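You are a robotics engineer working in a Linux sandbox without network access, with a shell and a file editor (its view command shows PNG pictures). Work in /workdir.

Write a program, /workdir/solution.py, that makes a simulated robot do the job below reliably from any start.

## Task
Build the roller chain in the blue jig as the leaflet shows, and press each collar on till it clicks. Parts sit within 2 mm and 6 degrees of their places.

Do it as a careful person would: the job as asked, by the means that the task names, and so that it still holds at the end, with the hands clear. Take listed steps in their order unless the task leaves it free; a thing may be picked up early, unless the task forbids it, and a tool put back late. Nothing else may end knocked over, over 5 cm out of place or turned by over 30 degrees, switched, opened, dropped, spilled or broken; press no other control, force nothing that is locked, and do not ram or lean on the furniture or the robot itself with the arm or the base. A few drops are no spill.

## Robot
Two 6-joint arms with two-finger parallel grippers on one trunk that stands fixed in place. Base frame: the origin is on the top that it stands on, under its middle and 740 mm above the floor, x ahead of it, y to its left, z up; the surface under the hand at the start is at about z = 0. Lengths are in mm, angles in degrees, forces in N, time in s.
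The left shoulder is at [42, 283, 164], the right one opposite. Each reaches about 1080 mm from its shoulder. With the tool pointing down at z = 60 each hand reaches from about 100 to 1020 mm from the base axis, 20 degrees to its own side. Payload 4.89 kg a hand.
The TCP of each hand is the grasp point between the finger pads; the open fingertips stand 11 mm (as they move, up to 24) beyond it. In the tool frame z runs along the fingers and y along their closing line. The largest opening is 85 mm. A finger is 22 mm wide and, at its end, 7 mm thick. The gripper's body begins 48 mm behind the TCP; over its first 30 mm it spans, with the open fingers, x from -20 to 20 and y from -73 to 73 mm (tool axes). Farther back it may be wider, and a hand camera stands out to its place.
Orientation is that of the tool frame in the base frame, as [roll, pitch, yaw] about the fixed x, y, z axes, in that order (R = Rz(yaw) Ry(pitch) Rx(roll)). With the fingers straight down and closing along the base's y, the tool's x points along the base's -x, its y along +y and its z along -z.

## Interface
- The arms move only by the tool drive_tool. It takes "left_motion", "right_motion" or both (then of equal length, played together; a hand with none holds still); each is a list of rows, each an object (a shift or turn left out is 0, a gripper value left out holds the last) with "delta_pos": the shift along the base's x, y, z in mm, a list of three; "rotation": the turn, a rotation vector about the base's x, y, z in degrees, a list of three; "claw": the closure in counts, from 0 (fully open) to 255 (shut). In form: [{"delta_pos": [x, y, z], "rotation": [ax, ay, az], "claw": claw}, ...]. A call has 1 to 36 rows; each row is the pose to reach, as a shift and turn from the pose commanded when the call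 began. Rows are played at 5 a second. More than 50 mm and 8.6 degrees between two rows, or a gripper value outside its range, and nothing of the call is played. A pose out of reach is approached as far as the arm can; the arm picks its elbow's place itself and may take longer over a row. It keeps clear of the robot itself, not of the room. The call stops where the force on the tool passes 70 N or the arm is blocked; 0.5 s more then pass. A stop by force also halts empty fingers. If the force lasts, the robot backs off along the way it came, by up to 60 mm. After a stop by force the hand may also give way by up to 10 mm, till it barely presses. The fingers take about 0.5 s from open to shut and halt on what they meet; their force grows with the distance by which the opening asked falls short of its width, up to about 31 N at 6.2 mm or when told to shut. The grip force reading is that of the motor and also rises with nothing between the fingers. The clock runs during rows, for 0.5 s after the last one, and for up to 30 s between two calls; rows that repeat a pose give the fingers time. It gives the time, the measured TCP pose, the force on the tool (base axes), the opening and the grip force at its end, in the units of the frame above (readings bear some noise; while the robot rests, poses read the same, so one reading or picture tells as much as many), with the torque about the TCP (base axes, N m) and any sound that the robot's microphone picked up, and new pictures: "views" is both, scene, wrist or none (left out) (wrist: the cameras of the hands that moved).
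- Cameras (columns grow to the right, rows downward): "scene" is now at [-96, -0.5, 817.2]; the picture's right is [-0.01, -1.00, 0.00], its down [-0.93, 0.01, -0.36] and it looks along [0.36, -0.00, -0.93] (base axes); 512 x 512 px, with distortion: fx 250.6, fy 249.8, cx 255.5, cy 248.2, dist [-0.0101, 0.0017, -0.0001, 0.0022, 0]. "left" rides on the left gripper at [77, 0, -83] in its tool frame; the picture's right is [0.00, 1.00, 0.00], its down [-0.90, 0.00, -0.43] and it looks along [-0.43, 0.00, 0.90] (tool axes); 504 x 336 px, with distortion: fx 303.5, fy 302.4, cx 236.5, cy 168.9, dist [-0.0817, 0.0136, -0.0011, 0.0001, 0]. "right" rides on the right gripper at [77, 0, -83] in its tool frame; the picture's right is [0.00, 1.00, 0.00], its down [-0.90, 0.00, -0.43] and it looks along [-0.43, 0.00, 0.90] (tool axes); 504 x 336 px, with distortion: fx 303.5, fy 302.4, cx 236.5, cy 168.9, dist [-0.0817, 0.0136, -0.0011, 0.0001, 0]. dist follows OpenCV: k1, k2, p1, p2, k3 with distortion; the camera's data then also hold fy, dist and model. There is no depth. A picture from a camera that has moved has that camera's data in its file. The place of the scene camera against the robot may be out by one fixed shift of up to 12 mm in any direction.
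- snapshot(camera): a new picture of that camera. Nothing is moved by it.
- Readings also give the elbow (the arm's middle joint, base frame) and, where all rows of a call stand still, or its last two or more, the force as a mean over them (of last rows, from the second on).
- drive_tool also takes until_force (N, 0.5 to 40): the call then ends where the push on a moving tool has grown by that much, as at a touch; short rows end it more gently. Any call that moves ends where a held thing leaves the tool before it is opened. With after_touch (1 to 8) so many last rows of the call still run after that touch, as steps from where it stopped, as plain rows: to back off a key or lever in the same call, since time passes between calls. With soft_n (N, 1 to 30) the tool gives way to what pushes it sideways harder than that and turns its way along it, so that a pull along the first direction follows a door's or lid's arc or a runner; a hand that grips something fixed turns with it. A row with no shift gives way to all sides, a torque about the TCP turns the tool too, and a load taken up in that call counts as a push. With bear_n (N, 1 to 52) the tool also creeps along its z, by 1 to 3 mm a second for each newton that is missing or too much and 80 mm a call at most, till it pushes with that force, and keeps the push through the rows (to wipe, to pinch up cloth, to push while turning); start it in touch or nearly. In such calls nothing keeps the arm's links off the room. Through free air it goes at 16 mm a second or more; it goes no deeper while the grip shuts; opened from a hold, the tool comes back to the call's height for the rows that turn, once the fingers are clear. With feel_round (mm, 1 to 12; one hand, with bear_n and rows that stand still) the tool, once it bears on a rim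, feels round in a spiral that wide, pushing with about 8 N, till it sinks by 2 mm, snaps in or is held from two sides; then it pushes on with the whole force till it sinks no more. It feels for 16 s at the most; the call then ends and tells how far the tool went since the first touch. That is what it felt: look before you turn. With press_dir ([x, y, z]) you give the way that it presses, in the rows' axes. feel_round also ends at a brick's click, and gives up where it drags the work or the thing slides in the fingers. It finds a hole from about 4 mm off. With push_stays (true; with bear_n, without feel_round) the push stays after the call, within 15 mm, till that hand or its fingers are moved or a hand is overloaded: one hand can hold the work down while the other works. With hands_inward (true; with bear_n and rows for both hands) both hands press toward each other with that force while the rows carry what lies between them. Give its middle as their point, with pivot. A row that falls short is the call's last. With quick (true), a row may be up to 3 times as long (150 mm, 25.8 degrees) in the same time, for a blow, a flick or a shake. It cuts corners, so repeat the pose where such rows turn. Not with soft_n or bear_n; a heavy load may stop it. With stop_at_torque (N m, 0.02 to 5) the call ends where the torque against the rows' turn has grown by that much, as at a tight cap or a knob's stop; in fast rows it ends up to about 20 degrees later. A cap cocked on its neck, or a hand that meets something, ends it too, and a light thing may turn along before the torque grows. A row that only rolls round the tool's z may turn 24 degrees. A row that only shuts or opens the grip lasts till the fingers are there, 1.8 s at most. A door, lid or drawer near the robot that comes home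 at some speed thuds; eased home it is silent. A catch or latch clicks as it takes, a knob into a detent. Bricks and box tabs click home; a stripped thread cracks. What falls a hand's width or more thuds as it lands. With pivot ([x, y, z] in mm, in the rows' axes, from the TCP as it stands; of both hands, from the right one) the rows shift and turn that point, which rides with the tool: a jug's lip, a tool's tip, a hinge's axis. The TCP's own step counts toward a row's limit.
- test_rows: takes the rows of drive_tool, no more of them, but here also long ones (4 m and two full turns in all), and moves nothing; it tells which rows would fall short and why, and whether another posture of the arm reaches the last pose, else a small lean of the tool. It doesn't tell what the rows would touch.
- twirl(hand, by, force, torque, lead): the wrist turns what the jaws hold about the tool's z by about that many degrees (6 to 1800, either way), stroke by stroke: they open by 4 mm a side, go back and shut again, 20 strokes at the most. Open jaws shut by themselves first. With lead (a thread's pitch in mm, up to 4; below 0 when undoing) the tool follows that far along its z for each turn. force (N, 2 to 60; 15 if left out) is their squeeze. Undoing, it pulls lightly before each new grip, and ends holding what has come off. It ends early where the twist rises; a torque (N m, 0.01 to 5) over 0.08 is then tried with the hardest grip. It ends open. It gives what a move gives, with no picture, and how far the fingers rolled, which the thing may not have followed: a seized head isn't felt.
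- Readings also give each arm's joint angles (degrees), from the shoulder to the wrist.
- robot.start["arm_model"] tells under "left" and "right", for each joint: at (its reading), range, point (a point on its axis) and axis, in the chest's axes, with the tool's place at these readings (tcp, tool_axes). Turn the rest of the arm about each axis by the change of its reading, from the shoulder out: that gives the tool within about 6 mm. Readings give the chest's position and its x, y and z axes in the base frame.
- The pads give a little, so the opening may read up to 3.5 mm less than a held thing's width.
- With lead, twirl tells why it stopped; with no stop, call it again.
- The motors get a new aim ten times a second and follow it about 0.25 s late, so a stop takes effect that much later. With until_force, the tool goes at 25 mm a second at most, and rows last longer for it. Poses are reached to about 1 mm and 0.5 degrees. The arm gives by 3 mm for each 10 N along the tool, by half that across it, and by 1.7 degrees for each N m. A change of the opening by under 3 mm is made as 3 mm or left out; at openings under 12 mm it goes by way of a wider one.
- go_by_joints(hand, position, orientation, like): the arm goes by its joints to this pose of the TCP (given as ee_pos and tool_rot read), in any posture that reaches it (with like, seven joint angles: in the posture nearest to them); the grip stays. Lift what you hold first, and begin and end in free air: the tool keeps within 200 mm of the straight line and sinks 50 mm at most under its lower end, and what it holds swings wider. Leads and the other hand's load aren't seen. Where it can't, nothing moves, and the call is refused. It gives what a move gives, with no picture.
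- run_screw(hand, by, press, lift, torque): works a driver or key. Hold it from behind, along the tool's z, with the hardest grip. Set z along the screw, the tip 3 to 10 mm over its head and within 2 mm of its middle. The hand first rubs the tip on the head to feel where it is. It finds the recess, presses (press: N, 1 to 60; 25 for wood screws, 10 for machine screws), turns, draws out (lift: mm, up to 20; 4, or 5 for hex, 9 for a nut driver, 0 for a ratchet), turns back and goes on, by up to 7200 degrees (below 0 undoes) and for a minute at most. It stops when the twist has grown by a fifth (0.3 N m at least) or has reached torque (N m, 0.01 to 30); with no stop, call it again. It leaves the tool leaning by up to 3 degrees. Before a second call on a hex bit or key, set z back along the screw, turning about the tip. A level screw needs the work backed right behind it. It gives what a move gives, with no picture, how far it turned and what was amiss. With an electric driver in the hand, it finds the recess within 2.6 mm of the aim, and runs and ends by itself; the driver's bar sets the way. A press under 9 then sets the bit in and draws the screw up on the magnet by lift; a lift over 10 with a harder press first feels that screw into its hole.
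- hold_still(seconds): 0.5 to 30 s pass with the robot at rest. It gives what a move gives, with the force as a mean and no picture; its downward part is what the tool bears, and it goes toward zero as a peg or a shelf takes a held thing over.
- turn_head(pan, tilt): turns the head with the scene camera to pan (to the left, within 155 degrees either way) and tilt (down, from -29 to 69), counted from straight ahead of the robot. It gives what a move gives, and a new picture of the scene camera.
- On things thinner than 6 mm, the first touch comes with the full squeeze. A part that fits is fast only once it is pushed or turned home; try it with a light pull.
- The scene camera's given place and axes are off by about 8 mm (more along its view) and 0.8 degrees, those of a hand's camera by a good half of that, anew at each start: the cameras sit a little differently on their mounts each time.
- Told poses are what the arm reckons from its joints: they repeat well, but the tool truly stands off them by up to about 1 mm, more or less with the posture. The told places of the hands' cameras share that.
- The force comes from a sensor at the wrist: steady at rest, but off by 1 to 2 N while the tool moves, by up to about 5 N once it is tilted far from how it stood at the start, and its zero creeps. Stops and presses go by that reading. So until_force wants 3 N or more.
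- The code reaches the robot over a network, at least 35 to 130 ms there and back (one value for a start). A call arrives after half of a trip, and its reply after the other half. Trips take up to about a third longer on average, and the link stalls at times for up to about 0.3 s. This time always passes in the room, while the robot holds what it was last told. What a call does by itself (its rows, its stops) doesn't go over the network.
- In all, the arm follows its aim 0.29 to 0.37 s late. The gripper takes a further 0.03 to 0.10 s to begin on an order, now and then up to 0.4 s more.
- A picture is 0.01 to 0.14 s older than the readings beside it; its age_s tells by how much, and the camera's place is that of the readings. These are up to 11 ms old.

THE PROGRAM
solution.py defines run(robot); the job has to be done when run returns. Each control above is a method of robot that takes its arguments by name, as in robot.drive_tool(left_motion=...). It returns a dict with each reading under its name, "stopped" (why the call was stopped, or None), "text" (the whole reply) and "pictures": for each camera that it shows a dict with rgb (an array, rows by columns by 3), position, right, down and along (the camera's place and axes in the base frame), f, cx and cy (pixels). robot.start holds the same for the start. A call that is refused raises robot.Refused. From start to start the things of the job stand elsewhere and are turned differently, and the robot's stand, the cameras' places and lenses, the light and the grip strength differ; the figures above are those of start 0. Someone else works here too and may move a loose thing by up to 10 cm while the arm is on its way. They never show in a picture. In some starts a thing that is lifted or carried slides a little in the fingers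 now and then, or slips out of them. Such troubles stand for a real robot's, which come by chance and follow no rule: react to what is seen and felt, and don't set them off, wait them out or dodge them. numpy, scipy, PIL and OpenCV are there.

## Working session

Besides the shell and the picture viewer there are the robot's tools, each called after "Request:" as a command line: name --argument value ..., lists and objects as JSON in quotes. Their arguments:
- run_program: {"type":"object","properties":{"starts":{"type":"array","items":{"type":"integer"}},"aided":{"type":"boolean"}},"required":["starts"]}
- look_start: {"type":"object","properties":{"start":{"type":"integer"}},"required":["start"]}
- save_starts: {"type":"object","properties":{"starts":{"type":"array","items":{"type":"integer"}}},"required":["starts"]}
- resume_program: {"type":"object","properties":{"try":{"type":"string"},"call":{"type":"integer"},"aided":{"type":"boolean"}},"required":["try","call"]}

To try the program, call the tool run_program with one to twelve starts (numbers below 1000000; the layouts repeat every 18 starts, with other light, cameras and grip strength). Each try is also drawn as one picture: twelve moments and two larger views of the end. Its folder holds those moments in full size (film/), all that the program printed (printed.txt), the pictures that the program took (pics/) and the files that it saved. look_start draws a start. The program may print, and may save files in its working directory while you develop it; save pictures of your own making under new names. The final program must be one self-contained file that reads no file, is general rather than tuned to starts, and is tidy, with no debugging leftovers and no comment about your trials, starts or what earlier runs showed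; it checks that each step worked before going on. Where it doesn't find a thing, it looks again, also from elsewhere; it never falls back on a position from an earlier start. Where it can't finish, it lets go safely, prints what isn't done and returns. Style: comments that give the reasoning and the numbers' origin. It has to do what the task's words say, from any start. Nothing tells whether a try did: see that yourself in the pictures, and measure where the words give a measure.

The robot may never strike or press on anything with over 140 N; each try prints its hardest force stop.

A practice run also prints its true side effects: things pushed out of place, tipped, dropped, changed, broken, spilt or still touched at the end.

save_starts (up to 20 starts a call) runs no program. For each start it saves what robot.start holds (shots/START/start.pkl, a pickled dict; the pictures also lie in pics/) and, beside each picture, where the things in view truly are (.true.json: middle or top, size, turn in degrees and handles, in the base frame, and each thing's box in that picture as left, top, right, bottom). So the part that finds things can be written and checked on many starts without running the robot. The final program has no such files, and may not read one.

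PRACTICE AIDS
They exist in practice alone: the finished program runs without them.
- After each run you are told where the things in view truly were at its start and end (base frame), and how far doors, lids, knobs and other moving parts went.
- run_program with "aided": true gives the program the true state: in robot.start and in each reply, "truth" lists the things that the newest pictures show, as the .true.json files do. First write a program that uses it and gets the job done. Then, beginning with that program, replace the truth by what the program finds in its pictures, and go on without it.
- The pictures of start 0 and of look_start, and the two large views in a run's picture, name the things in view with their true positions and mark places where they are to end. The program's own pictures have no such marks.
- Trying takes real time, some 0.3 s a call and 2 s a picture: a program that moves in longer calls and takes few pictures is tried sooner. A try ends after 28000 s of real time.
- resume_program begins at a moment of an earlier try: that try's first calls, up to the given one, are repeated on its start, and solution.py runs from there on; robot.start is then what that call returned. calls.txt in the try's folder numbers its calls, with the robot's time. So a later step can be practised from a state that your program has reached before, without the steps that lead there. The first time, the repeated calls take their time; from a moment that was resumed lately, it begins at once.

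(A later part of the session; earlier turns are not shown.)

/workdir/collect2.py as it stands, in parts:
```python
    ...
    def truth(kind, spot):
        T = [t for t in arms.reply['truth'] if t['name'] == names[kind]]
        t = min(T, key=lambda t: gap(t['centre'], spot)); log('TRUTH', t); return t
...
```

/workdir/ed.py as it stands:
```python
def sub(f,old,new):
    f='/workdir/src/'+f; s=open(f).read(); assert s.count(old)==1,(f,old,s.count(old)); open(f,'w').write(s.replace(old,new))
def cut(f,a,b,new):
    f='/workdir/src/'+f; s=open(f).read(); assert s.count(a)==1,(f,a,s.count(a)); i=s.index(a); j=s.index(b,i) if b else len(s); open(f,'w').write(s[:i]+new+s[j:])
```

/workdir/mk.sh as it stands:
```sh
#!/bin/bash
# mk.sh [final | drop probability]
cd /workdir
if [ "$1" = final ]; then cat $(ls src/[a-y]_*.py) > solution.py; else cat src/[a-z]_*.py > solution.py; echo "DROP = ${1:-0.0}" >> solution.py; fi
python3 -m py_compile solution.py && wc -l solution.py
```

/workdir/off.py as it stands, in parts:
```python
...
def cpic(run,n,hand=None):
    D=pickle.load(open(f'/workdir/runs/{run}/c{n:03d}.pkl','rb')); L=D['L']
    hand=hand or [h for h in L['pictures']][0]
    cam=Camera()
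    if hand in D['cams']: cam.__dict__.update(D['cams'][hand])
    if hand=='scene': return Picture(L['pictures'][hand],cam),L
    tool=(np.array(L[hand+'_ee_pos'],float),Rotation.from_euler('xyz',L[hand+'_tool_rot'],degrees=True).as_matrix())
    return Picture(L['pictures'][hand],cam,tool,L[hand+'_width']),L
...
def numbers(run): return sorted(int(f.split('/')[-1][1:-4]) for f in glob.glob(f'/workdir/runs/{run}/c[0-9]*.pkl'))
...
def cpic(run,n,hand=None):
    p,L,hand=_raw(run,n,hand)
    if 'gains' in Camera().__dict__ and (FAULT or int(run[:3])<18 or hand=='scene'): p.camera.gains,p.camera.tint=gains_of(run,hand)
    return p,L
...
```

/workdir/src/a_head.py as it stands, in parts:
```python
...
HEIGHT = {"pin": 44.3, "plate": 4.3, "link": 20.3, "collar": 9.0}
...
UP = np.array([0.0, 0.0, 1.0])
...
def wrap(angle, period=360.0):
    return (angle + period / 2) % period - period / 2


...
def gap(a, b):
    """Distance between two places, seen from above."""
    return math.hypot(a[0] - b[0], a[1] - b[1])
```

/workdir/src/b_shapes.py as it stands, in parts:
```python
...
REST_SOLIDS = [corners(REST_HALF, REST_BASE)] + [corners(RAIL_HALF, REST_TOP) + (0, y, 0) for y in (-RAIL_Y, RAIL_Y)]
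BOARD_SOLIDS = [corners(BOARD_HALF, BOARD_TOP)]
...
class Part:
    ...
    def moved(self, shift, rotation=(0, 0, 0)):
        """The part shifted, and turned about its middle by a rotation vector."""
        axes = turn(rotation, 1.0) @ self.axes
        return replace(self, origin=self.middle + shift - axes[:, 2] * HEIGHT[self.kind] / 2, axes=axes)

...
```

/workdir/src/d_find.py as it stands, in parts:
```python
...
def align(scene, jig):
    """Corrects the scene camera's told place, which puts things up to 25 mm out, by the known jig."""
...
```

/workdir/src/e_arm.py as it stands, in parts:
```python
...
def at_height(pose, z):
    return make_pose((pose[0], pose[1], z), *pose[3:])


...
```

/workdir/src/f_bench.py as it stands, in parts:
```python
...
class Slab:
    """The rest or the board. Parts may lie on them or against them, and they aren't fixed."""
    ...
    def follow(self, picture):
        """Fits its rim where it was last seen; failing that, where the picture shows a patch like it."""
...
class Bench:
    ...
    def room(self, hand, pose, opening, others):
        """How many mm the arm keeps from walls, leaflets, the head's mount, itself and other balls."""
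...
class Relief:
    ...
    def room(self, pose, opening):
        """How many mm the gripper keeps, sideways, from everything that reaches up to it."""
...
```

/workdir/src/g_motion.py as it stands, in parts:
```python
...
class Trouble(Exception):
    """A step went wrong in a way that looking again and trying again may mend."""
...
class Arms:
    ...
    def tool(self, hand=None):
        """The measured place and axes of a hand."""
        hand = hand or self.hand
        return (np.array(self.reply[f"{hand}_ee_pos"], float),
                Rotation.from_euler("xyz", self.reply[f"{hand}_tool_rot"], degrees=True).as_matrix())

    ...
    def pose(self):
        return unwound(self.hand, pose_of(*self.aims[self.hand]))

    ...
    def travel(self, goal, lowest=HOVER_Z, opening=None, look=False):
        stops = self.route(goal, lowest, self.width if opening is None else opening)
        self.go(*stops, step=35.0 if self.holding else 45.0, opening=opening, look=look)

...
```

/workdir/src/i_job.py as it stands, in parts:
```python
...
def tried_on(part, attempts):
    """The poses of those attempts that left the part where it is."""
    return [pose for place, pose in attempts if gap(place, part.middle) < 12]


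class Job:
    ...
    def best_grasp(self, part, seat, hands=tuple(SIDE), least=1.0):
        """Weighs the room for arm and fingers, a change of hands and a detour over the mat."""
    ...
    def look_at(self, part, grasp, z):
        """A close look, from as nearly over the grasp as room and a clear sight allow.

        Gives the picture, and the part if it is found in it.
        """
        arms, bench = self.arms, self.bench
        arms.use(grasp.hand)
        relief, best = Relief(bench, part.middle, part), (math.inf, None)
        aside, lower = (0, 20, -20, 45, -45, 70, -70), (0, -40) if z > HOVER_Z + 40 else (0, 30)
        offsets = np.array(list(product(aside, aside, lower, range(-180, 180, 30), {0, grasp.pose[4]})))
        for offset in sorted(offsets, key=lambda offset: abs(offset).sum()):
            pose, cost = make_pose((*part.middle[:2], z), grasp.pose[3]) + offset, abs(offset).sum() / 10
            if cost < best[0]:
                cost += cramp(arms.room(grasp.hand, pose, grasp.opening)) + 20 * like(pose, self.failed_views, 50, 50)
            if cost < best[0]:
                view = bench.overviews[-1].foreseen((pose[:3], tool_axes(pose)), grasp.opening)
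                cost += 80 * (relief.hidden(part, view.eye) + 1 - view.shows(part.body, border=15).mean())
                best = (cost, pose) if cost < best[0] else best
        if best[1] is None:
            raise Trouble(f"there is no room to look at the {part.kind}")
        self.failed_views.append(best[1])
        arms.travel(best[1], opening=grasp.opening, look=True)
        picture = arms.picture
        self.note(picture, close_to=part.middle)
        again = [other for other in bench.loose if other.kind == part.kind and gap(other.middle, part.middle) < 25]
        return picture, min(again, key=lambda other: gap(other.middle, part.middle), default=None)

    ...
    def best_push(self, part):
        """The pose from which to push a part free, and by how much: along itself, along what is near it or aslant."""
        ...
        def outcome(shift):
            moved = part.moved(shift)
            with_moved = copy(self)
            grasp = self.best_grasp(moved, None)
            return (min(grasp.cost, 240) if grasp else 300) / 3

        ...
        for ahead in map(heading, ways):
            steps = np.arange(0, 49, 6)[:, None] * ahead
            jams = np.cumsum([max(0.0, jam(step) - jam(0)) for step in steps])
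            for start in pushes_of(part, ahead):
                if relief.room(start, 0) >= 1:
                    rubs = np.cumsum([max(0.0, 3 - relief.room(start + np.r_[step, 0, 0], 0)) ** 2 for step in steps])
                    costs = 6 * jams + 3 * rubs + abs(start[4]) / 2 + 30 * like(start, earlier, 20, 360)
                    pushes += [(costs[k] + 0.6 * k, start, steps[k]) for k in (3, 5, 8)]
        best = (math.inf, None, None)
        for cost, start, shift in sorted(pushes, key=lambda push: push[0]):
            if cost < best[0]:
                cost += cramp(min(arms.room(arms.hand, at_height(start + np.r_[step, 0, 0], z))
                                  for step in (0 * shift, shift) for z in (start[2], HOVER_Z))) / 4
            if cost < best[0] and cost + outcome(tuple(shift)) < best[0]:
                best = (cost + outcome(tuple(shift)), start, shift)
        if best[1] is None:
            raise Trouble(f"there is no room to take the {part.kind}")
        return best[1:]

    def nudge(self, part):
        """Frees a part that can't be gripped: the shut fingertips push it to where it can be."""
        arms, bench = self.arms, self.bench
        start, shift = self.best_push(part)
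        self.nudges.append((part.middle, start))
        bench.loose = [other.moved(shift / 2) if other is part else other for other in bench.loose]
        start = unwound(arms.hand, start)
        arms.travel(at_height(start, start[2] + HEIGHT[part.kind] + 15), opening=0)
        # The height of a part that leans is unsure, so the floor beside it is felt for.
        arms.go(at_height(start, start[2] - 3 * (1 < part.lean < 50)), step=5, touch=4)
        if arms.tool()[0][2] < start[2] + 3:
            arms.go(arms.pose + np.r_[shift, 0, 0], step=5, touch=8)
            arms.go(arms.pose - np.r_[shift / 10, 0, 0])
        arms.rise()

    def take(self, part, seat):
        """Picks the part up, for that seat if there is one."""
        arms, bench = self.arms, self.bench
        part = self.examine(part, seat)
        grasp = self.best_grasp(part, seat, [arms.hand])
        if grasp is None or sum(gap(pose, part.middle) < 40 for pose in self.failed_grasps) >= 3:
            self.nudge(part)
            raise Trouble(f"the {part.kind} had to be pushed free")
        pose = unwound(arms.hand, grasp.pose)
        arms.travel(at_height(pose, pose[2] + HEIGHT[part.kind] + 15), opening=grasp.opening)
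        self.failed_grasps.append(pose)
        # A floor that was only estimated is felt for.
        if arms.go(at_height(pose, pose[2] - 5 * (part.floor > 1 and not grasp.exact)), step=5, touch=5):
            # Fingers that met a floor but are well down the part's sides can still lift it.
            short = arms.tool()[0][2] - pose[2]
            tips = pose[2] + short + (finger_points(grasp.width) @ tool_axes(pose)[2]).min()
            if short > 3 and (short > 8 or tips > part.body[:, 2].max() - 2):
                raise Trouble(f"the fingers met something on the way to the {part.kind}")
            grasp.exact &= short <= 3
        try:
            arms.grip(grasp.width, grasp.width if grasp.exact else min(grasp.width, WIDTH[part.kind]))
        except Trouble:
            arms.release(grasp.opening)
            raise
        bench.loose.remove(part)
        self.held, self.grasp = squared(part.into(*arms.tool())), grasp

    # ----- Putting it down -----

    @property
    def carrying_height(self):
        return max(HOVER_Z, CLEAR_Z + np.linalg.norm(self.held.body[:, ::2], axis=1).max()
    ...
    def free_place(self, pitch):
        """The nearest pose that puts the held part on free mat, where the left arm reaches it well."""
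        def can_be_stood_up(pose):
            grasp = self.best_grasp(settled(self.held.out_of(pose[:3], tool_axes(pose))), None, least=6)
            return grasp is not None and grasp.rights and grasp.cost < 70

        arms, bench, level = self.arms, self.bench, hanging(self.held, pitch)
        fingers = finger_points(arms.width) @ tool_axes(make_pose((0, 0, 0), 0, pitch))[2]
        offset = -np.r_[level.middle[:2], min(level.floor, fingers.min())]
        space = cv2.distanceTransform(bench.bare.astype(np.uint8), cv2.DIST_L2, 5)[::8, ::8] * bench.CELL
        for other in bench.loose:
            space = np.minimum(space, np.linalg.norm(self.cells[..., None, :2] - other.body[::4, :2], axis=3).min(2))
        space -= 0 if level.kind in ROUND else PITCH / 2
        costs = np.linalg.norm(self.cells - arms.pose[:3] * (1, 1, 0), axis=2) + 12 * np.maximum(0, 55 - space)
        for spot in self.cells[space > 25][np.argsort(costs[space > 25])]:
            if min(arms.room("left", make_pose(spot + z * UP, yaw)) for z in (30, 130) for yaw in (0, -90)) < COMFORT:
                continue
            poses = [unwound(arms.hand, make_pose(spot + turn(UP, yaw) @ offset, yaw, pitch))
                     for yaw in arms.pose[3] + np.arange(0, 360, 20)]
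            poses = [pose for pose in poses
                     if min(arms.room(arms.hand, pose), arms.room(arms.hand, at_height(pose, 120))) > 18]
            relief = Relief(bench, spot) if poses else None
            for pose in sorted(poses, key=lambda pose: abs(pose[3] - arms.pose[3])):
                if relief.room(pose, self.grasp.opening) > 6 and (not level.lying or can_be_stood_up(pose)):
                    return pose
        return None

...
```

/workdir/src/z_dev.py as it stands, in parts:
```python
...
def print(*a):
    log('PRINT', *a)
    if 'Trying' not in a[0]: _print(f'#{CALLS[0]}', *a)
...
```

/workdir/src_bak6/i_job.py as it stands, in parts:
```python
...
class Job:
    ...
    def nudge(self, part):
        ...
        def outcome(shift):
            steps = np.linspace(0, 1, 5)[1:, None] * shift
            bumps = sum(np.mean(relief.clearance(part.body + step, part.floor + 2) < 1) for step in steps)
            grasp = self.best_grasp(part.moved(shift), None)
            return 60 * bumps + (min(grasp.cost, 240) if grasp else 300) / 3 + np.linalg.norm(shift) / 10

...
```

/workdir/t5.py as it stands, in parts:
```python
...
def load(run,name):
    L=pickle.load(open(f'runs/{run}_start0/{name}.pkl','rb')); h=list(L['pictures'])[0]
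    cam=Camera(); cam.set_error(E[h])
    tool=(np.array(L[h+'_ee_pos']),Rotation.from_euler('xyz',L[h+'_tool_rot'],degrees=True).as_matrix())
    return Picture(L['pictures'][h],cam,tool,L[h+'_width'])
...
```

```bash
cd /workdir && python3 - <<'E'
from ed import *
sub('i_job.py','''            moved = part.moved(shift)
            with_moved = copy(self)
            grasp = self.best_grasp(moved, None)
''','''            grasp = self.best_grasp(part.moved(shift), None)
''')
sub('i_job.py','best = (math.inf, None, None)','best = (math.inf, None, 0 * UP)')
sub('i_job.py','''        if best[1] is None:
            raise Trouble(f"there is no room to take the {part.kind}")
        return best[1:]
''','''        return best[1:]
''')
sub('i_job.py','''        start, shift = self.best_push(part)
        self.nudges.append((part.middle, start))
        bench.loose = [other.moved(shift / 2) if other is part else other for other in bench.loose]
''','''        bench.loose.remove(part)
        start, shift = self.best_push(part)
        bench.loose.append(part.moved(shift / 2))
        if start is None:
            raise Trouble(f"there is no room to take the {part.kind}")
        self.nudges.append((part.middle, start))
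''')
sub('i_job.py','''        if grasp is None or sum(gap(pose, part.middle) < 40 for pose in self.failed_grasps) >= 3:
''','''        # Where it won't come, pushes take turns with two grasps each.
        if grasp is None or len(tried_on(part, self.failed_grasps)) > 2 + 2 * len(tried_on(part, self.nudges)):
''')
sub('i_job.py','''        arms.travel(at_height(pose, pose[2] + HEIGHT[part.kind] + 15), opening=grasp.opening)
        self.failed_grasps.append(pose)
''','''        self.failed_grasps.append((part.middle, pose))
        arms.travel(at_height(pose, pose[2] + HEIGHT[part.kind] + 15), opening=grasp.opening)
''')
sub('i_job.py','''            poses = [pose for pose in poses
                     if min(arms.room(arms.hand, pose), arms.room(arms.hand, at_height(pose, 120))) > 18]
''','''            poses = [pose for pose in poses
                     if all(arms.room(arms.hand, at_height(pose, z), arms.width) > 18 for z in (pose[2], 120))]
''')
E
./mk.sh 0; cat > t45.py <<'E'
from off import *
# slab tracking against the truth
for r in sorted(glob.glob('runs/03[12]_*'))[int(sys.argv[1])::int(sys.argv[2])]:
    run=r[5:]; cal=pickle.load(open(f'{r}/cal.pkl','rb'))
    if 'left' not in cal['jigs'] or 'right' not in cal['jigs']: continue
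    ns=numbers(run); scene,_=cpic(run,ns[0],'scene'); align(scene,cal['jigs']['left'])
    slabs=[Slab("wood", REST_SOLIDS), Slab("grey", BOARD_SOLIDS)]; names=['plate rest','white pin board']
    for s in slabs: s.follow(scene)
    first=[s.values is not None for s in slabs]
    log=open(f'{r}/log.txt').read().split('\n')
    looks={int(l.split()[0][1:]) for l in log if ' look_at ' in l and 'RAISED' not in l}
    errs=[[],[]]; T=0; truth={}; lost=[0,0]
    for n in ns[1:]:
        p,L=cpic(run,n); h=list(L['pictures'])[0]
        if n<22: p.camera.__dict__.update(cal['cams'][h])
        if not(n in looks or n<22 or p.tool[0][2]>200): continue
        for t in L['truth']: truth[t['name']]=t
        t0=time.time()
        for s in slabs: s.follow(p)
        T+=time.time()-t0
        for k,s in enumerate(slabs):
            t=truth.get(names[k])
            if t and n in looks and gap(t['centre'],p.tool[0])<150 and p.tool[0][2]<130:
                if s.values is None: lost[k]+=1
                else:
                    e=np.r_[s.values[:2]-t['centre'][:2],wrap(s.values[2]-t['yaw']-90,180)]; errs[k].append(np.r_[np.hypot(*e[:2]),abs(e[2])])
    print(run,first,lost,[(len(e),np.mean(e,0).round(1),np.max(e,0).round(1)) if e else None for e in errs],round(T,1),flush=True)
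E
(python3 t45.py 0 2 > o1.txt 2>&1 &); timeout 560 python3 t45.py 1 2; cat o1.txt
```

```text
2090 solution.py
031_start101 [False, True] [0, 0] [(4, array([1. , 0.2]), array([1.2, 0.2])), (1, array([11.1,  0.1]), array([11.1,  0.1]))] 6.8
031_start119 [False, False] [0, 0] [(4, array([1.2, 0.1]), array([1.4, 0.1])), (1, array([10.9,  0.2]), array([10.9,  0.2]))] 6.7
031_start85 [True, True] [0, 0] [(4, array([1.2, 0.5]), array([2.1, 0.8])), (9, array([86. ,  1.9]), array([471. ,  13.2]))] 5.8
031_start87 [False, True] [0, 0] [(4, array([0.9, 0.1]), array([1.7, 0.1])), (3, array([520.8,   0.2]), array([777.8,   0.3]))] 5.0
031_start89 [False, False] [0, 0] [(4, array([0.6, 0.3]), array([0.7, 0.4])), (5, array([1.8, 0.1]), array([6.8, 0.2]))] 5.0
031_start94 [True, False] [0, 0] [(8, array([1.4, 0.6]), array([3.2, 3.2])), (3, array([6.6, 0.2]), array([7. , 0.3]))] 7.0
032_start120 [True, True] [0, 0] [(5, array([0.9, 0.4]), array([1.5, 0.7])), (4, array([1.4, 0.1]), array([1.5, 0.2]))] 6.2
032_start122 [True, True] [0, 0] [(5, array([2.3, 0.4]), array([6.5, 0.5])), (1, array([0.3, 0. ]), array([0.3, 0. ]))] 5.6
032_start124 [True, True] [0, 0] [(4, array([1.2, 0.3]), array([2. , 0.4])), (2, array([1., 0.]), array([1.7, 0.1]))] 5.2
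032_start126 [False, True] [0, 0] [(5, array([4.8, 0.2]), array([21.4,  0.2])), (4, array([3.6, 0.1]), array([7.4, 0.3]))] 5.2
032_start128 [False, True] [0, 0] [(33, array([2.2, 0.2]), array([22.2,  0.5])), None] 11.1
032_start130 [True, False] [0, 0] [(33, array([0.3, 0.3]), array([0.8, 0.4])), (1, array([6.5, 0. ]), array([6.5, 0. ]))] 12.8
031_start100 [True, True] [0, 0] [(5, array([0.7, 0.2]), array([0.8, 0.6])), (1, array([397.7,  87.9]), array([397.7,  87.9]))] 5.4
031_start84 [False, True] [0, 0] [(5, array([1.2, 0.6]), array([1.4, 1.1])), (4, array([364.5,  43.2]), array([780.5,  85.9]))] 5.1
031_start86 [False, False] [0, 0] [(4, array([0.7, 0.4]), array([0.9, 0.5])), (1, array([0.8, 0.2]), array([0.8, 0.2]))] 5.3
031_start88 [True, True] [0, 0] [(4, array([0.5, 0.3]), array([0.8, 0.3])), (2, array([0.6, 0.1]), array([0.7, 0.1]))] 4.9
031_start93 [True, True] [0, 0] [(5, array([0.6, 0.2]), array([1. , 0.3])), (2, array([2.3, 0. ]), array([4.2, 0. ]))] 5.5
032_start103 [True, True] [0, 0] [(4, array([0.9, 0.3]), array([1.1, 0.5])), (26, array([20.7,  0.8]), array([477.2,  12.3]))] 21.6
032_start121 [True, True] [0, 0] [(4, array([0.5, 0.2]), array([0.8, 0.3])), (8, array([2. , 0.5]), array([5.5, 0.7]))] 6.4
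032_start123 [False, False] [0, 0] [(4, array([0.5, 0.1]), array([1. , 0.1])), (2, array([3.8, 0. ]), array([7.6, 0. ]))] 6.1
032_start125 [True, False] [0, 0] [(4, array([10.4,  0.5]), array([22. ,  0.5])), (6, array([3.9, 0.1]), array([7.3, 0.2]))] 5.4
032_start127 [True, True] [0, 0] [(5, array([1.2, 0.4]), array([3.4, 0.4])), (3, array([80.2,  0.6]), array([230. ,   1.7]))] 6.0
032_start129 [True, False] [0, 0] [(4, array([0.5, 0.2]), array([0.6, 0.2])), (2, array([14.6,  0.1]), array([15. ,  0.2]))] 5.5
```

```bash
cd /workdir && ls && wc -l src/*.py src_bak6/*.py && cat mk.sh && cat t45.py
```

```text
__pycache__
b0.txt
b1.pkl
b1.txt
cal1.py
cal_left.npy
cal_right.npy
cands.pkl
collect2.py
data.py
e.py
ed.py
ev.sh
exp1.py
exp2.py
exp3.py
lg.sh
lib0.py
lib1.py
meas.py
mech.py
mk.sh
mont.py
o1.txt
o2.txt
off.py
pics
pv.py
res.py
runs
shots
sits.pkl
sm.sh
solution.py
src
src_bak1
src_bak2
src_bak3
src_bak4
src_bak5
src_bak6
start0
stats.pkl
survey.pkl
t.py
t10.py
t11.py
t12.py
t13.py
t14.py
t15.py
t16.py
t17.py
t18.py
t19.py
t2.py
t20.py
t21.py
t22.py
t23.py
t24.py
t25.py
t26.py
t27.py
t28.py
t29.py
t3.py
t30.py
t31.py
t32.py
t33.py
t34.py
t35.py
t36.py
t37.py
t38.py
t39.py
t4.py
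t40.py
t41.py
t42.py
t43.py
t44.py
t45.py
t5.py
t6.py
t7.py
t8.py
t9.py
v
    72 src/a_head.py
   155 src/b_shapes.py
   236 src/c_picture.py
    68 src/collect.py
   270 src/d_find.py
   122 src/e_arm.py
   259 src/f_bench.py
   186 src/g_motion.py
   163 src/h_grasp.py
   542 src/i_job.py
    84 src/z_dev.py
    68 src_bak6/a_head.py
   145 src_bak6/b_shapes.py
   236 src_bak6/c_picture.py
    68 src_bak6/collect.py
   273 src_bak6/d_find.py
   118 src_bak6/e_arm.py
   212 src_bak6/f_bench.py
   185 src_bak6/g_motion.py
   159 src_bak6/h_grasp.py
   517 src_bak6/i_job.py
    84 src_bak6/z_dev.py
  4222 total
#!/bin/bash
# mk.sh [final | drop probability]
cd /workdir
if [ "$1" = final ]; then cat $(ls src/[a-y]_*.py) > solution.py; else cat src/[a-z]_*.py > solution.py; echo "DROP = ${1:-0.0}" >> solution.py; fi
python3 -m py_compile solution.py && wc -l solution.py
from off import *
# slab tracking against the truth
for r in sorted(glob.glob('runs/03[12]_*'))[int(sys.argv[1])::int(sys.argv[2])]:
    run=r[5:]; cal=pickle.load(open(f'{r}/cal.pkl','rb'))
    if 'left' not in cal['jigs'] or 'right' not in cal['jigs']: continue
    ns=numbers(run); scene,_=cpic(run,ns[0],'scene'); align(scene,cal['jigs']['left'])
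    slabs=[Slab("wood", REST_SOLIDS), Slab("grey", BOARD_SOLIDS)]; names=['plate rest','white pin board']
    for s in slabs: s.follow(scene)
    first=[s.values is not None for s in slabs]
    log=open(f'{r}/log.txt').read().split('\n')
    looks={int(l.split()[0][1:]) for l in log if ' look_at ' in l and 'RAISED' not in l}
    errs=[[],[]]; T=0; truth={}; lost=[0,0]
    for n in ns[1:]:
        p,L=cpic(run,n); h=list(L['pictures'])[0]
        if n<22: p.camera.__dict__.update(cal['cams'][h])
        if not(n in looks or n<22 or p.tool[0][2]>200): continue
        for t in L['truth']: truth[t['name']]=t
        t0=time.time()
        for s in slabs: s.follow(p)
        T+=time.time()-t0
        for k,s in enumerate(slabs):
            t=truth.get(names[k])
            if t and n in looks and gap(t['centre'],p.tool[0])<150 and p.tool[0][2]<130:
                if s.values is None: lost[k]+=1
                else:
                    e=np.r_[s.values[:2]-t['centre'][:2],wrap(s.values[2]-t['yaw']-90,180)]; errs[k].append(np.r_[np.hypot(*e[:2]),abs(e[2])])
    print(run,first,lost,[(len(e),np.mean(e,0).round(1),np.max(e,0).round(1)) if e else None for e in errs],round(T,1),flush=True)
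```

```bash
cd /workdir && cat src/a_head.py src/b_shapes.py src/c_picture.py
```

```text
"""Builds the roller chain of the leaflet in the blue jig.

The leaflet's steps: four pins head down into the pockets, two outer plates over pins 1-2 and 3-4,
three roller links (post to pin 1, pins 2-3, pin 4 to post), two more outer plates, four collars.

The holes forgive about 2 mm, while a hand camera's told place is 5 mm out. So each hand first
calibrates its camera on the jig. Parts are then found by their flat top faces (their sides only
mirror the mat), measured again close up, measured in the fingers, set down by feel and checked.
Lengths are in mm, angles in degrees, forces in N.
"""
import math
from collections import Counter
from contextlib import suppress
from copy import copy
from dataclasses import dataclass, replace
from functools import cache, cached_property
from itertools import combinations, pairwise, product

import cv2
import numpy as np
from scipy import ndimage
from scipy.linalg import null_space
from scipy.sparse.csgraph import dijkstra
from scipy.spatial.transform import Rotation

# Sizes, measured with the calibrated hand cameras; the pitch is on the jig's label.
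PITCH = 50.0
JIG_HALF = (160.2, 26.0)
JIG_TOP = 14.0
POCKET_RADIUS, POCKET_FLOOR = 7.55, 10.2
POST_X, WASHER_RADIUS, POST_TOP = 125.0, 10.0, 32.4
HEAD_RADIUS, HEAD_TOP, SHANK_RADIUS, TIP_RADIUS = 7.0, 3.6, 4.0, 2.6
EYE_RADIUS, HOLE_RADIUS, WAIST = 12.0, 4.55, 8.65
LENGTH = PITCH + 2 * EYE_RADIUS
COLLAR_RADIUS, BORE_RADIUS = 8.5, 4.4
HEIGHT = {"pin": 44.3, "plate": 4.3, "link": 20.3, "collar": 9.0}
ROUND = ("pin", "collar")
POCKETS = (-75.0, -25.0, 25.0, 75.0)
# The plates lie across the two rails of a wooden rest. A white board and a red fence stand about too.
REST_HALF, REST_BASE, REST_TOP = (88.0, 42.0), 8.0, 16.0
RAIL_HALF, RAIL_Y = (84.0, 3.0), 13.0
BOARD_HALF, BOARD_TOP = (75.0, 42.0), 12.0
FENCE_TOP = 42.0

UP = np.array([0.0, 0.0, 1.0])


def turn(axis, degrees):
    return Rotation.from_rotvec(np.radians(degrees) * np.asarray(axis, float)).as_matrix()


def heading(degrees):
    return np.array([math.cos(math.radians(degrees)), math.sin(math.radians(degrees)), 0.0])


def bearing(vector):
    return math.degrees(math.atan2(vector[1], vector[0]))


def wrap(angle, period=360.0):
    return (angle + period / 2) % period - period / 2


def ramp(values, zero, one):
    return np.clip((values - zero) / (one - zero), 0.0, 1.0)


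def gap(a, b):
    """Distance between two places, seen from above."""
    return math.hypot(a[0] - b[0], a[1] - b[1])


# ---------------------------------------------------------------------------------------------
# Shapes. An outline is an array of edge points, each with its tangent: shape (n, 2, 3).
# ---------------------------------------------------------------------------------------------

def arc(x, z, radius, count, start=0.0, span=360.0):
    angles = np.radians(start + span * (np.arange(count) + 0.5) / count)
    cos, sin, flat = np.cos(angles), np.sin(angles), np.zeros(count)
    return np.stack([np.c_[x + radius * cos, radius * sin, flat + z], np.c_[-sin, cos, flat]], axis=1)


def segment(a, b, count):
    a, b = np.array(a, float), np.array(b, float)
    points = a + (b - a) * (np.arange(count)[:, None] + 0.5) / count
    return np.stack([points, np.tile((b - a) / np.linalg.norm(b - a), (count, 1))], axis=1)


def placed(outline, origin, axes):
    result = outline @ axes.T
    result[:, 0] += origin
    return result


def plate_contour():
    """Round an outer plate or a roller link, anticlockwise: two eyes, and a waist that bows in by 1.8 mm."""
    x = np.linspace(18, -18, 11)
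    bow = 1.8 / 18 ** 2
    waist = np.stack([np.c_[x, WAIST + bow * x * x, 0 * x], np.c_[0 * x - 1, -2 * bow * x, 0 * x]], axis=1)
    half = np.concatenate([arc(PITCH / 2, 0, EYE_RADIUS, 20, -100, 200), waist])
    return np.concatenate([half, half * (-1, -1, 1)])


def raised(outline, z):
    return placed(outline, z * UP, np.eye(3))


def frame_at(values):
    """The place and axes of what stands on the bench at x, y and yaw."""
    return np.array([values[0], values[1], 0.0]), turn(UP, values[2])


def corners(half, z):
    return np.array([(-1, -1, 1), (1, -1, 1), (1, 1, 1), (-1, 1, 1)]) * (*half, z)


def rectangle(half, z, inset=0.0):
    ends = corners(np.subtract(half, inset), z)
    return np.concatenate([segment(ends[k - 1], ends[k], 60 if k % 2 else 14) for k in range(4)])


# A part's frame has its origin in the middle of its underside, z up and x along its length.
CONTOUR = {"plate": plate_contour(), "link": plate_contour(), "collar": arc(0, 0, COLLAR_RADIUS, 32)}
HOLES = {kind: [arc(x, 0, HOLE_RADIUS, 12) for x in (-PITCH / 2, PITCH / 2)] for kind in ("plate", "link")}
HOLES["collar"] = [arc(0, 0, BORE_RADIUS, 12)]
OUTLINE = {kind: raised(np.concatenate([CONTOUR[kind], *HOLES[kind]]), HEIGHT[kind]) for kind in CONTOUR}
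OUTLINE["pin"] = np.concatenate([arc(0, HEAD_TOP, HEAD_RADIUS, 28), arc(0, HEIGHT["pin"], TIP_RADIUS, 16)])
# Points on a part's upper face, clear of its edges, and the colour that they show.
FACE = {"pin": arc(0, HEAD_TOP, 5.6, 24)[:, 0], "collar": arc(0, HEIGHT["collar"], 6.5, 24)[:, 0],
        **{kind: np.linspace((-15, 0, HEIGHT[kind]), (15, 0, HEIGHT[kind]), 12) for kind in ("plate", "link")}}
COLOUR = {kind: "brass" if kind == "collar" else "grey" for kind in HEIGHT}
# Rims, as x, z and radius, whose hulls make up the whole part.
PIECES = {kind: [np.concatenate([arc(*rim, 24)[:, 0] for rim in piece]) for piece in pieces] for kind, pieces in {
    "pin": [[(0, 0, HEAD_RADIUS), (0, HEAD_TOP, HEAD_RADIUS)],
            [(0, HEAD_TOP, SHANK_RADIUS), (0, 41, SHANK_RADIUS), (0, HEIGHT["pin"], TIP_RADIUS)]],
    "plate": [product((-PITCH / 2, PITCH / 2), (0, HEIGHT["plate"]), [EYE_RADIUS])],
    "link": [product((-PITCH / 2, PITCH / 2), (0, HEIGHT["link"]), [EYE_RADIUS])],
    "collar": [[(0, 0, COLLAR_RADIUS), (0, HEIGHT["collar"], COLLAR_RADIUS)]]}.items()}
JIG_RIM = rectangle(JIG_HALF, JIG_TOP)
JIG_MARKS = np.concatenate([arc(x, JIG_TOP, POCKET_RADIUS, 20) for x in POCKETS]
                           + [arc(x, JIG_TOP + HEIGHT["plate"], WASHER_RADIUS, 24) for x in (-POST_X, POST_X)])
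# Points whose hulls make up the jig: the bar, then its washers, posts and bolts.
JIG_SOLIDS = [corners(JIG_HALF, JIG_TOP)] + [
    arc(side * x, z, radius, 12)[:, 0] for side in (1, -1) for x, z, radius in (
        (POST_X, JIG_TOP + HEIGHT["plate"], WASHER_RADIUS), (POST_X, POST_TOP, SHANK_RADIUS), (150, 18.0, 6.5))]
REST_SOLIDS = [corners(REST_HALF, REST_BASE)] + [corners(RAIL_HALF, REST_TOP) + (0, y, 0) for y in (-RAIL_Y, RAIL_Y)]
BOARD_SOLIDS = [corners(BOARD_HALF, BOARD_TOP)]


@dataclass(eq=False)
class Part:
    kind: str
    origin: np.ndarray
    axes: np.ndarray
    score: float = 1.0

    @property
    def middle(self):
        return self.origin + self.axes[:, 2] * HEIGHT[self.kind] / 2

    @property
    def lean(self):
        return math.degrees(math.atan2(gap(self.axes[:, 2], UP), self.axes[2, 2]))

    @property
    def lying(self):
        return self.lean > 50

    @property
    def top(self):
        return self.origin + self.axes[:, 2] * HEIGHT[self.kind]

    @property
    def body(self):
        """Points whose hull is the part."""
        return self.origin + np.concatenate(PIECES[self.kind]) @ self.axes.T

    @property
    def floor(self):
        return float(self.body[:, 2].min())

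    def meets(self, points, margin):
        """Whether any of the points is within that margin of the box round the part."""
        local, body = (points - self.origin) @ self.axes, np.concatenate(PIECES[self.kind])
        return bool(((local > body.min(0) - margin) & (local < body.max(0) + margin)).all(1).any())

    def moved(self, shift, rotation=(0, 0, 0)):
        """The part shifted, and turned about its middle by a rotation vector."""
        axes = turn(rotation, 1.0) @ self.axes
        return replace(self, origin=self.middle + shift - axes[:, 2] * HEIGHT[self.kind] / 2, axes=axes)

    def out_of(self, origin, axes):
        """The part, given in a frame, in that frame's parent."""
        return replace(self, origin=origin + axes @ self.origin, axes=axes @ self.axes)

    def into(self, origin, axes):
        return replace(self, origin=(self.origin - origin) @ axes, axes=axes.T @ self.axes)


def resting(kind, place, yaw=0.0, lying=False):
    """A part at rest with its middle over a place on its floor. A lying pin slopes from head to tip."""
    slope = math.degrees(math.atan((HEAD_RADIUS - SHANK_RADIUS) / (41 - HEAD_TOP))) if kind == "pin" else 0
    part = Part(kind, np.zeros(3), turn(UP, yaw) @ turn((1, 0, 0), 90 + slope if lying else 0))
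    return part.moved(place - np.r_[part.middle[:2], part.floor])


def settled(part):
    """The part as it comes to rest when it is let go just over the mat."""
    yaw = bearing(part.axes[:, 2]) + 90 if part.lying else bearing(part.axes[:, 0])
    return resting(part.kind, part.middle * (1, 1, 0), yaw, part.lying)


def tip_reach(opening):
    """How far the fingertips stand beyond the TCP; found by touching the bench at these openings."""
    return float(np.interp(opening, (18, 32, 52, 68, 85), (24.3, 23.3, 20.5, 16.6, 10.8)))


def finger_boxes(opening):
    """Boxes round one finger in the tool frame, as (half width in x, y from, y to, z from, z to).

    They are the pad, its carrier and the linkage, which reaches the told 73 mm when open.
    """
    tip, inner = tip_reach(opening), opening / 2
    return [(11, inner, inner + 7.5, tip - 38, tip), (11, inner + 5, inner + 15, tip - 38, tip - 6),
            (16, inner + 3, inner + 33, tip - 60, tip - 37), (20, inner + 3, 73, -80, tip - 56)]


# ---------------------------------------------------------------------------------------------
# Pictures, and fitting outlines to their edges
# ---------------------------------------------------------------------------------------------

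# Where a hand camera is told to sit in the tool frame, and its right, down and along there.
CAMERA_PLACE = np.array([77.0, 0.0, -83.0])
CAMERA_AXES = np.array([[0.0, 1.0, 0.0], [-0.9026, 0.0, -0.4305], [-0.4305, 0.0, 0.9026]])


def chroma_of(rgb):
    """Log ratios red/green and blue/green, which don't depend on how bright the light is."""
    logs = np.log(rgb + 6)
    return logs[..., ::2] - logs[..., 1:2]


class Camera:
    """What is learnt of a camera: its mounting error, its channels' gains and its remaining tint to red."""

    def __init__(self):
        self.shift, self.rotation, self.gains, self.tint = np.zeros(3), np.eye(3), np.ones(3, np.float32), 0.0

    def set_error(self, error):
        self.shift, self.rotation = np.array(error[:3]), turn(error[3:], 1.0)


class Picture:
    def __init__(self, data, camera, tool=None, opening=85.0):
        """tool is the (place, axes) of the hand that carries the camera, if one does."""
        self.data, self.camera, self.tool, self.opening = data, camera, tool, opening
        self.told_axes = np.array([data["right"], data["down"], data["along"]], float)
        self.raw = cv2.GaussianBlur(data["rgb"].astype(np.float32), (0, 0), 0.6)

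    @property
    def eye(self):
        return self.data["position"] + self.camera.shift @ self.told_axes

    @property
    def axes(self):
        return self.camera.rotation @ self.told_axes

    def foreseen(self, tool, opening):
        """The same hand camera at another (place, axes) of its hand, to tell what it would show."""
        view = copy(self)
        view.data = {**self.data, "position": tool[0] + tool[1] @ CAMERA_PLACE}
        view.told_axes, view.tool, view.opening = CAMERA_AXES @ tool[1].T, tool, opening
        return view

    def pixels(self, points):
        """Projects points with OpenCV's lens model; those far outside the view get -1000."""
        local = (points - self.eye) @ self.axes.T
        depth = np.maximum(local[..., 2], 1e-3)
        x, y = local[..., 0] / depth, local[..., 1] / depth
        k1, k2, p1, p2, k3 = self.data["dist"]
        r2 = x * x + y * y
        radial = 1 + r2 * (k1 + r2 * (k2 + r2 * k3))
        column = self.data["f"] * (x * radial + 2 * p1 * x * y + p2 * (r2 + 2 * x * x)) + self.data["cx"]
        row = self.data["fy"] * (y * radial + p1 * (r2 + 2 * y * y) + 2 * p2 * x * y) + self.data["cy"]
        return np.where(r2[..., None] < 4, np.stack([column, row], -1), -1000.0)

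    def shows(self, points, border=3):
        """Whether points are inside the picture and not behind the hand's own fingers."""
        pixels = self.pixels(points)
        rows, columns = self.raw.shape[:2]
        shown = ((pixels >= border) & (pixels < (columns - border, rows - border))).all(-1)
        if self.tool is not None:
            place, axes = self.tool
            eye, rays = (self.eye - place) @ axes, (points - self.eye) @ axes + 1e-9
            for half, y0, y1, z0, z1 in finger_boxes(self.opening):
                for side in (1, -1):
                    a = ((-half, side * y0, z0) - eye) / rays
                    b = ((half, side * y1, z1) - eye) / rays
                    enters, leaves = np.minimum(a, b).max(-1), np.maximum(a, b).min(-1)
                    shown &= (enters > leaves) | (enters > 0.99)
        return shown

    def sample(self, image, pixels, mode=cv2.INTER_LINEAR):
        return cv2.remap(image, pixels.astype(np.float32), None, mode, borderMode=cv2.BORDER_REPLICATE)

    def at(self, image, points):
        return self.sample(image, self.pixels(points)[None])[0]

    @cached_property
    def clipped(self):
        return ramp(self.raw, 225, 250)

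    @cached_property
    def smooth(self):
        """The picture in balance. A clipped channel is raised to the brightest one, so that white stays white."""
        balanced = self.raw * self.camera.gains
        return balanced + self.clipped * (balanced.max(2, keepdims=True) - balanced)

    @cached_property
    def chroma(self):
        return chroma_of(self.smooth)

    @cached_property
    def mat_brightness(self):
        return float(np.average(self.smooth[..., 1], weights=self.colour("mat") + 1e-6))

    def colour(self, name):
        """How much each pixel, from 0 to 1, has that colour.

        Measured chromas: mat (-0.69, -0.2), up to (-0.35, -0.15) in glare; jig (-0.35, 0.31);
        steel and white things (0, -0.05); wood (0.23, -0.39); brass (0.2, -0.75); fence (0.5, -0.1).
        """
        red, blue = self.chroma[..., 0] - self.camera.tint, self.chroma[..., 1]
        if name == "mat":
            return ramp(red, -0.2, -0.32) * ramp(blue, 0.06, -0.02) * ramp(blue, -0.55, -0.4)
        if name == "blue":
            return ramp(blue, 0.08, 0.2) * ramp(red, -0.05, -0.15)
        if name == "grey":
            return ramp(red, -0.42, -0.14) * ramp(red, 0.2, 0.1) * ramp(blue, 0.2, 0.1) * ramp(blue, -0.32, -0.2)
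        if name == "brass":
            # Where it glints, the red and green channels clip and the blue ratio shrinks.
            blue = blue - 0.3 * self.clipped[..., 0] * (1 - self.clipped[..., 2])
            return ramp(blue, -0.42, -0.6) * ramp(red, -0.2, -0.02) * ramp(self.smooth[..., 0], 28, 48)
        if name == "wood":
            return ramp(red, 0.08, 0.16) * ramp(blue, -0.18, -0.28) * ramp(blue, -0.65, -0.55)
        return ramp(red, 0.22, 0.32) * ramp(blue, -0.28, -0.2)

    def patches(self, name):
        """A colour as a picture whose edges can be fitted."""
        return cv2.GaussianBlur(100 * self.colour(name), (0, 0), 0.8)

    def edges(self, outline, reach, image=None):
        """Looks across an outline, up to reach pixels, for the strongest change of colour.

        Gives the edge pixels, the outline's normals there and the edges' strengths (0 if unseen).
        """
        image = self.smooth if image is None else image
        pixels = self.pixels(outline[:, 0])
        along = self.pixels(outline[:, 0] + 0.1 * outline[:, 1]) - pixels
        along /= np.linalg.norm(along, axis=1, keepdims=True) + 1e-9
        normals = along[:, ::-1] * (1, -1)
        steps = np.arange(-reach - 0.5, reach + 0.51, 0.25)
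        line = pixels[:, None] + normals[:, None] * steps[None, :, None]
        profile = sum(self.sample(image, line + k * along[:, None], cv2.INTER_CUBIC) for k in (-0.7, 0, 0.7)) / 3
        slope = np.linalg.norm(np.atleast_3d(profile[:, 4:] - profile[:, :-4]), axis=2)
        before, here, after, steps = slope[:, :-2], slope[:, 1:-1], slope[:, 2:], steps[3:-3]
        peaks = np.where((here >= before) & (here > after), here, 0)
        best = np.arange(len(outline)), np.argmax(peaks * np.exp(-0.7 * (steps / reach) ** 2), axis=1)
        curve = np.minimum(before[best] - 2 * here[best] + after[best], -1e-6)
        offsets = steps[best[1]] + 0.25 * np.clip(0.5 * (before[best] - after[best]) / curve, -1, 1)
        return pixels + normals * offsets[:, None], normals, peaks[best] * self.shows(outline[:, 0])

    def support(self, outline, image=None):
        """The share of an outline's shown points that have an edge within a pixel; 1.5 for blurred patches."""
        found, _, strength = self.edges(outline, 2.5 if image is None else 3.5, image)
        miss = np.linalg.norm(found - self.pixels(outline[:, 0]), axis=1) / (1 if image is None else 1.5)
        shown = self.shows(outline[:, 0]).sum()
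        return float((ramp(strength, 3, 9) * ramp(miss, 1.4, 0.7)).sum() / max(shown, len(outline) / 2))


def fit(pictures, outline_of, start, spread, reaches, images=None):
    """Moves the parameters of outline_of(parameters) until it lies on the pictures' edges.

    spread says how far each parameter may be expected to stray from its start. Edges are sought
    anew in each round, with shorter reach; the Cauchy loss disregards those of other things.
    """
    start = np.array(start, float)
    values = start.copy()
    for reach in reaches:
        outline = outline_of(values)
        found = [picture.edges(outline, reach, image)
                 for picture, image in zip(pictures, images or [None] * len(pictures))]
        weights = [ramp(strength, 3, 12) for _, _, strength in found]
        scale = max(0.4, reach / 5)
        for _ in range(4):
            def misses(trial):
                points = outline_of(trial)[:, 0]
                return np.concatenate([((picture.pixels(points) - pixels) * normals).sum(1)
                                       for picture, (pixels, normals, _) in zip(pictures, found)])
            miss = misses(values)
            slopes = np.stack([(misses(values + 0.01 * step) - miss) / 0.01 for step in np.eye(len(values))], 1)
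            weight = np.concatenate(weights) / (scale ** 2 + miss ** 2)
            prior = 1 / np.square(spread)
            values -= np.linalg.solve(slopes.T @ (slopes * weight[:, None]) + np.diag(prior),
                                      slopes.T @ (weight * miss) + prior * (values - start))
    outline_of(values)
    return values


def fit_part(pictures, part, spread, reaches=(3, 2, 1.5), axes=np.eye(3)):
    """The part where the pictures show it; spread is for its shift and its turn along axes."""
    def trial(values):
        return part.moved(axes @ values[:3], axes @ values[3:])

    def outline_of(values):
        moved = trial(values)
        return placed(outline, moved.origin, moved.axes)

    def hues(picture):
        """A round side shows stripes of light that are stronger than its edges, but all of one hue."""
        patches = picture.patches(COLOUR[part.kind])
        return patches if part.kind in ROUND else np.dstack([picture.smooth, patches])

    images = [hues(picture) if part.lying else None for picture in pictures]
    outline = seen_outline(pictures[-1], part)
    found = trial(fit(pictures, outline_of, np.zeros(6), np.maximum(spread, 1e-3), reaches, images))
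    found.score = min(picture.support(placed(seen_outline(picture, found), found.origin, found.axes), image)
                      for picture, image in zip(pictures, images))
    return found


def seen_outline(picture, part):
    """The edges to look for, in the part's frame: those of its top face, unless it lies on its side."""
    eye = (picture.eye - part.origin) @ part.axes
    if part.kind == "pin":
        return pin_outline(eye, part.lying)
    if not part.lying:
        return OUTLINE[part.kind]
    # The faces now stand upright and mirror the mat, which leaves the near half of the curved side.
    contour, height, thick = CONTOUR[part.kind], HEIGHT[part.kind], HEIGHT["plate"]
    near = contour[(np.cross(contour[:, 1], UP) * (eye - contour[:, 0])).sum(1) > 0.1 * np.linalg.norm(eye)]
    across = contour[:, 0] @ np.cross(UP, eye)
    ends = [segment(end, end + height * UP, 6) for end in contour[[across.argmin(), across.argmax()], 0]]
    window = [raised(near[abs(near[:, 0, 0]) < 14], z) for z in (thick, height - thick) if part.kind == "link"]
    return np.concatenate([near, raised(near, height), *ends, *window])


def pin_outline(eye, lying):
    """A lying pin shows its silhouette, a standing one its tip and what the shank leaves of its head."""
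    def shadow(points):
        rays = points - eye
        return (rays @ null_space(eye[None]) * (eye @ eye) / (rays @ eye)[:, None]).astype(np.float32)

    hulls = [piece[cv2.convexHull(shadow(piece), returnPoints=False)[:, 0]] for piece in PIECES["pin"]]
    outline = OUTLINE["pin"]
    if lying:
        outline = np.concatenate([segment(a, b, math.ceil(np.linalg.norm(b - a) / 2))
                                  for hull in hulls for a, b in zip(hull, np.roll(hull, 1, axis=0))])
    depths = np.array([[cv2.pointPolygonTest(flat, point, True) for point in shadow(outline[:, 0]).tolist()]
                       for flat in map(shadow, hulls)])
    return outline[depths.max(0) < 0.3 if lying else (outline[:, 0, 2] > HEAD_TOP) | (depths[1] < -0.6)]
```

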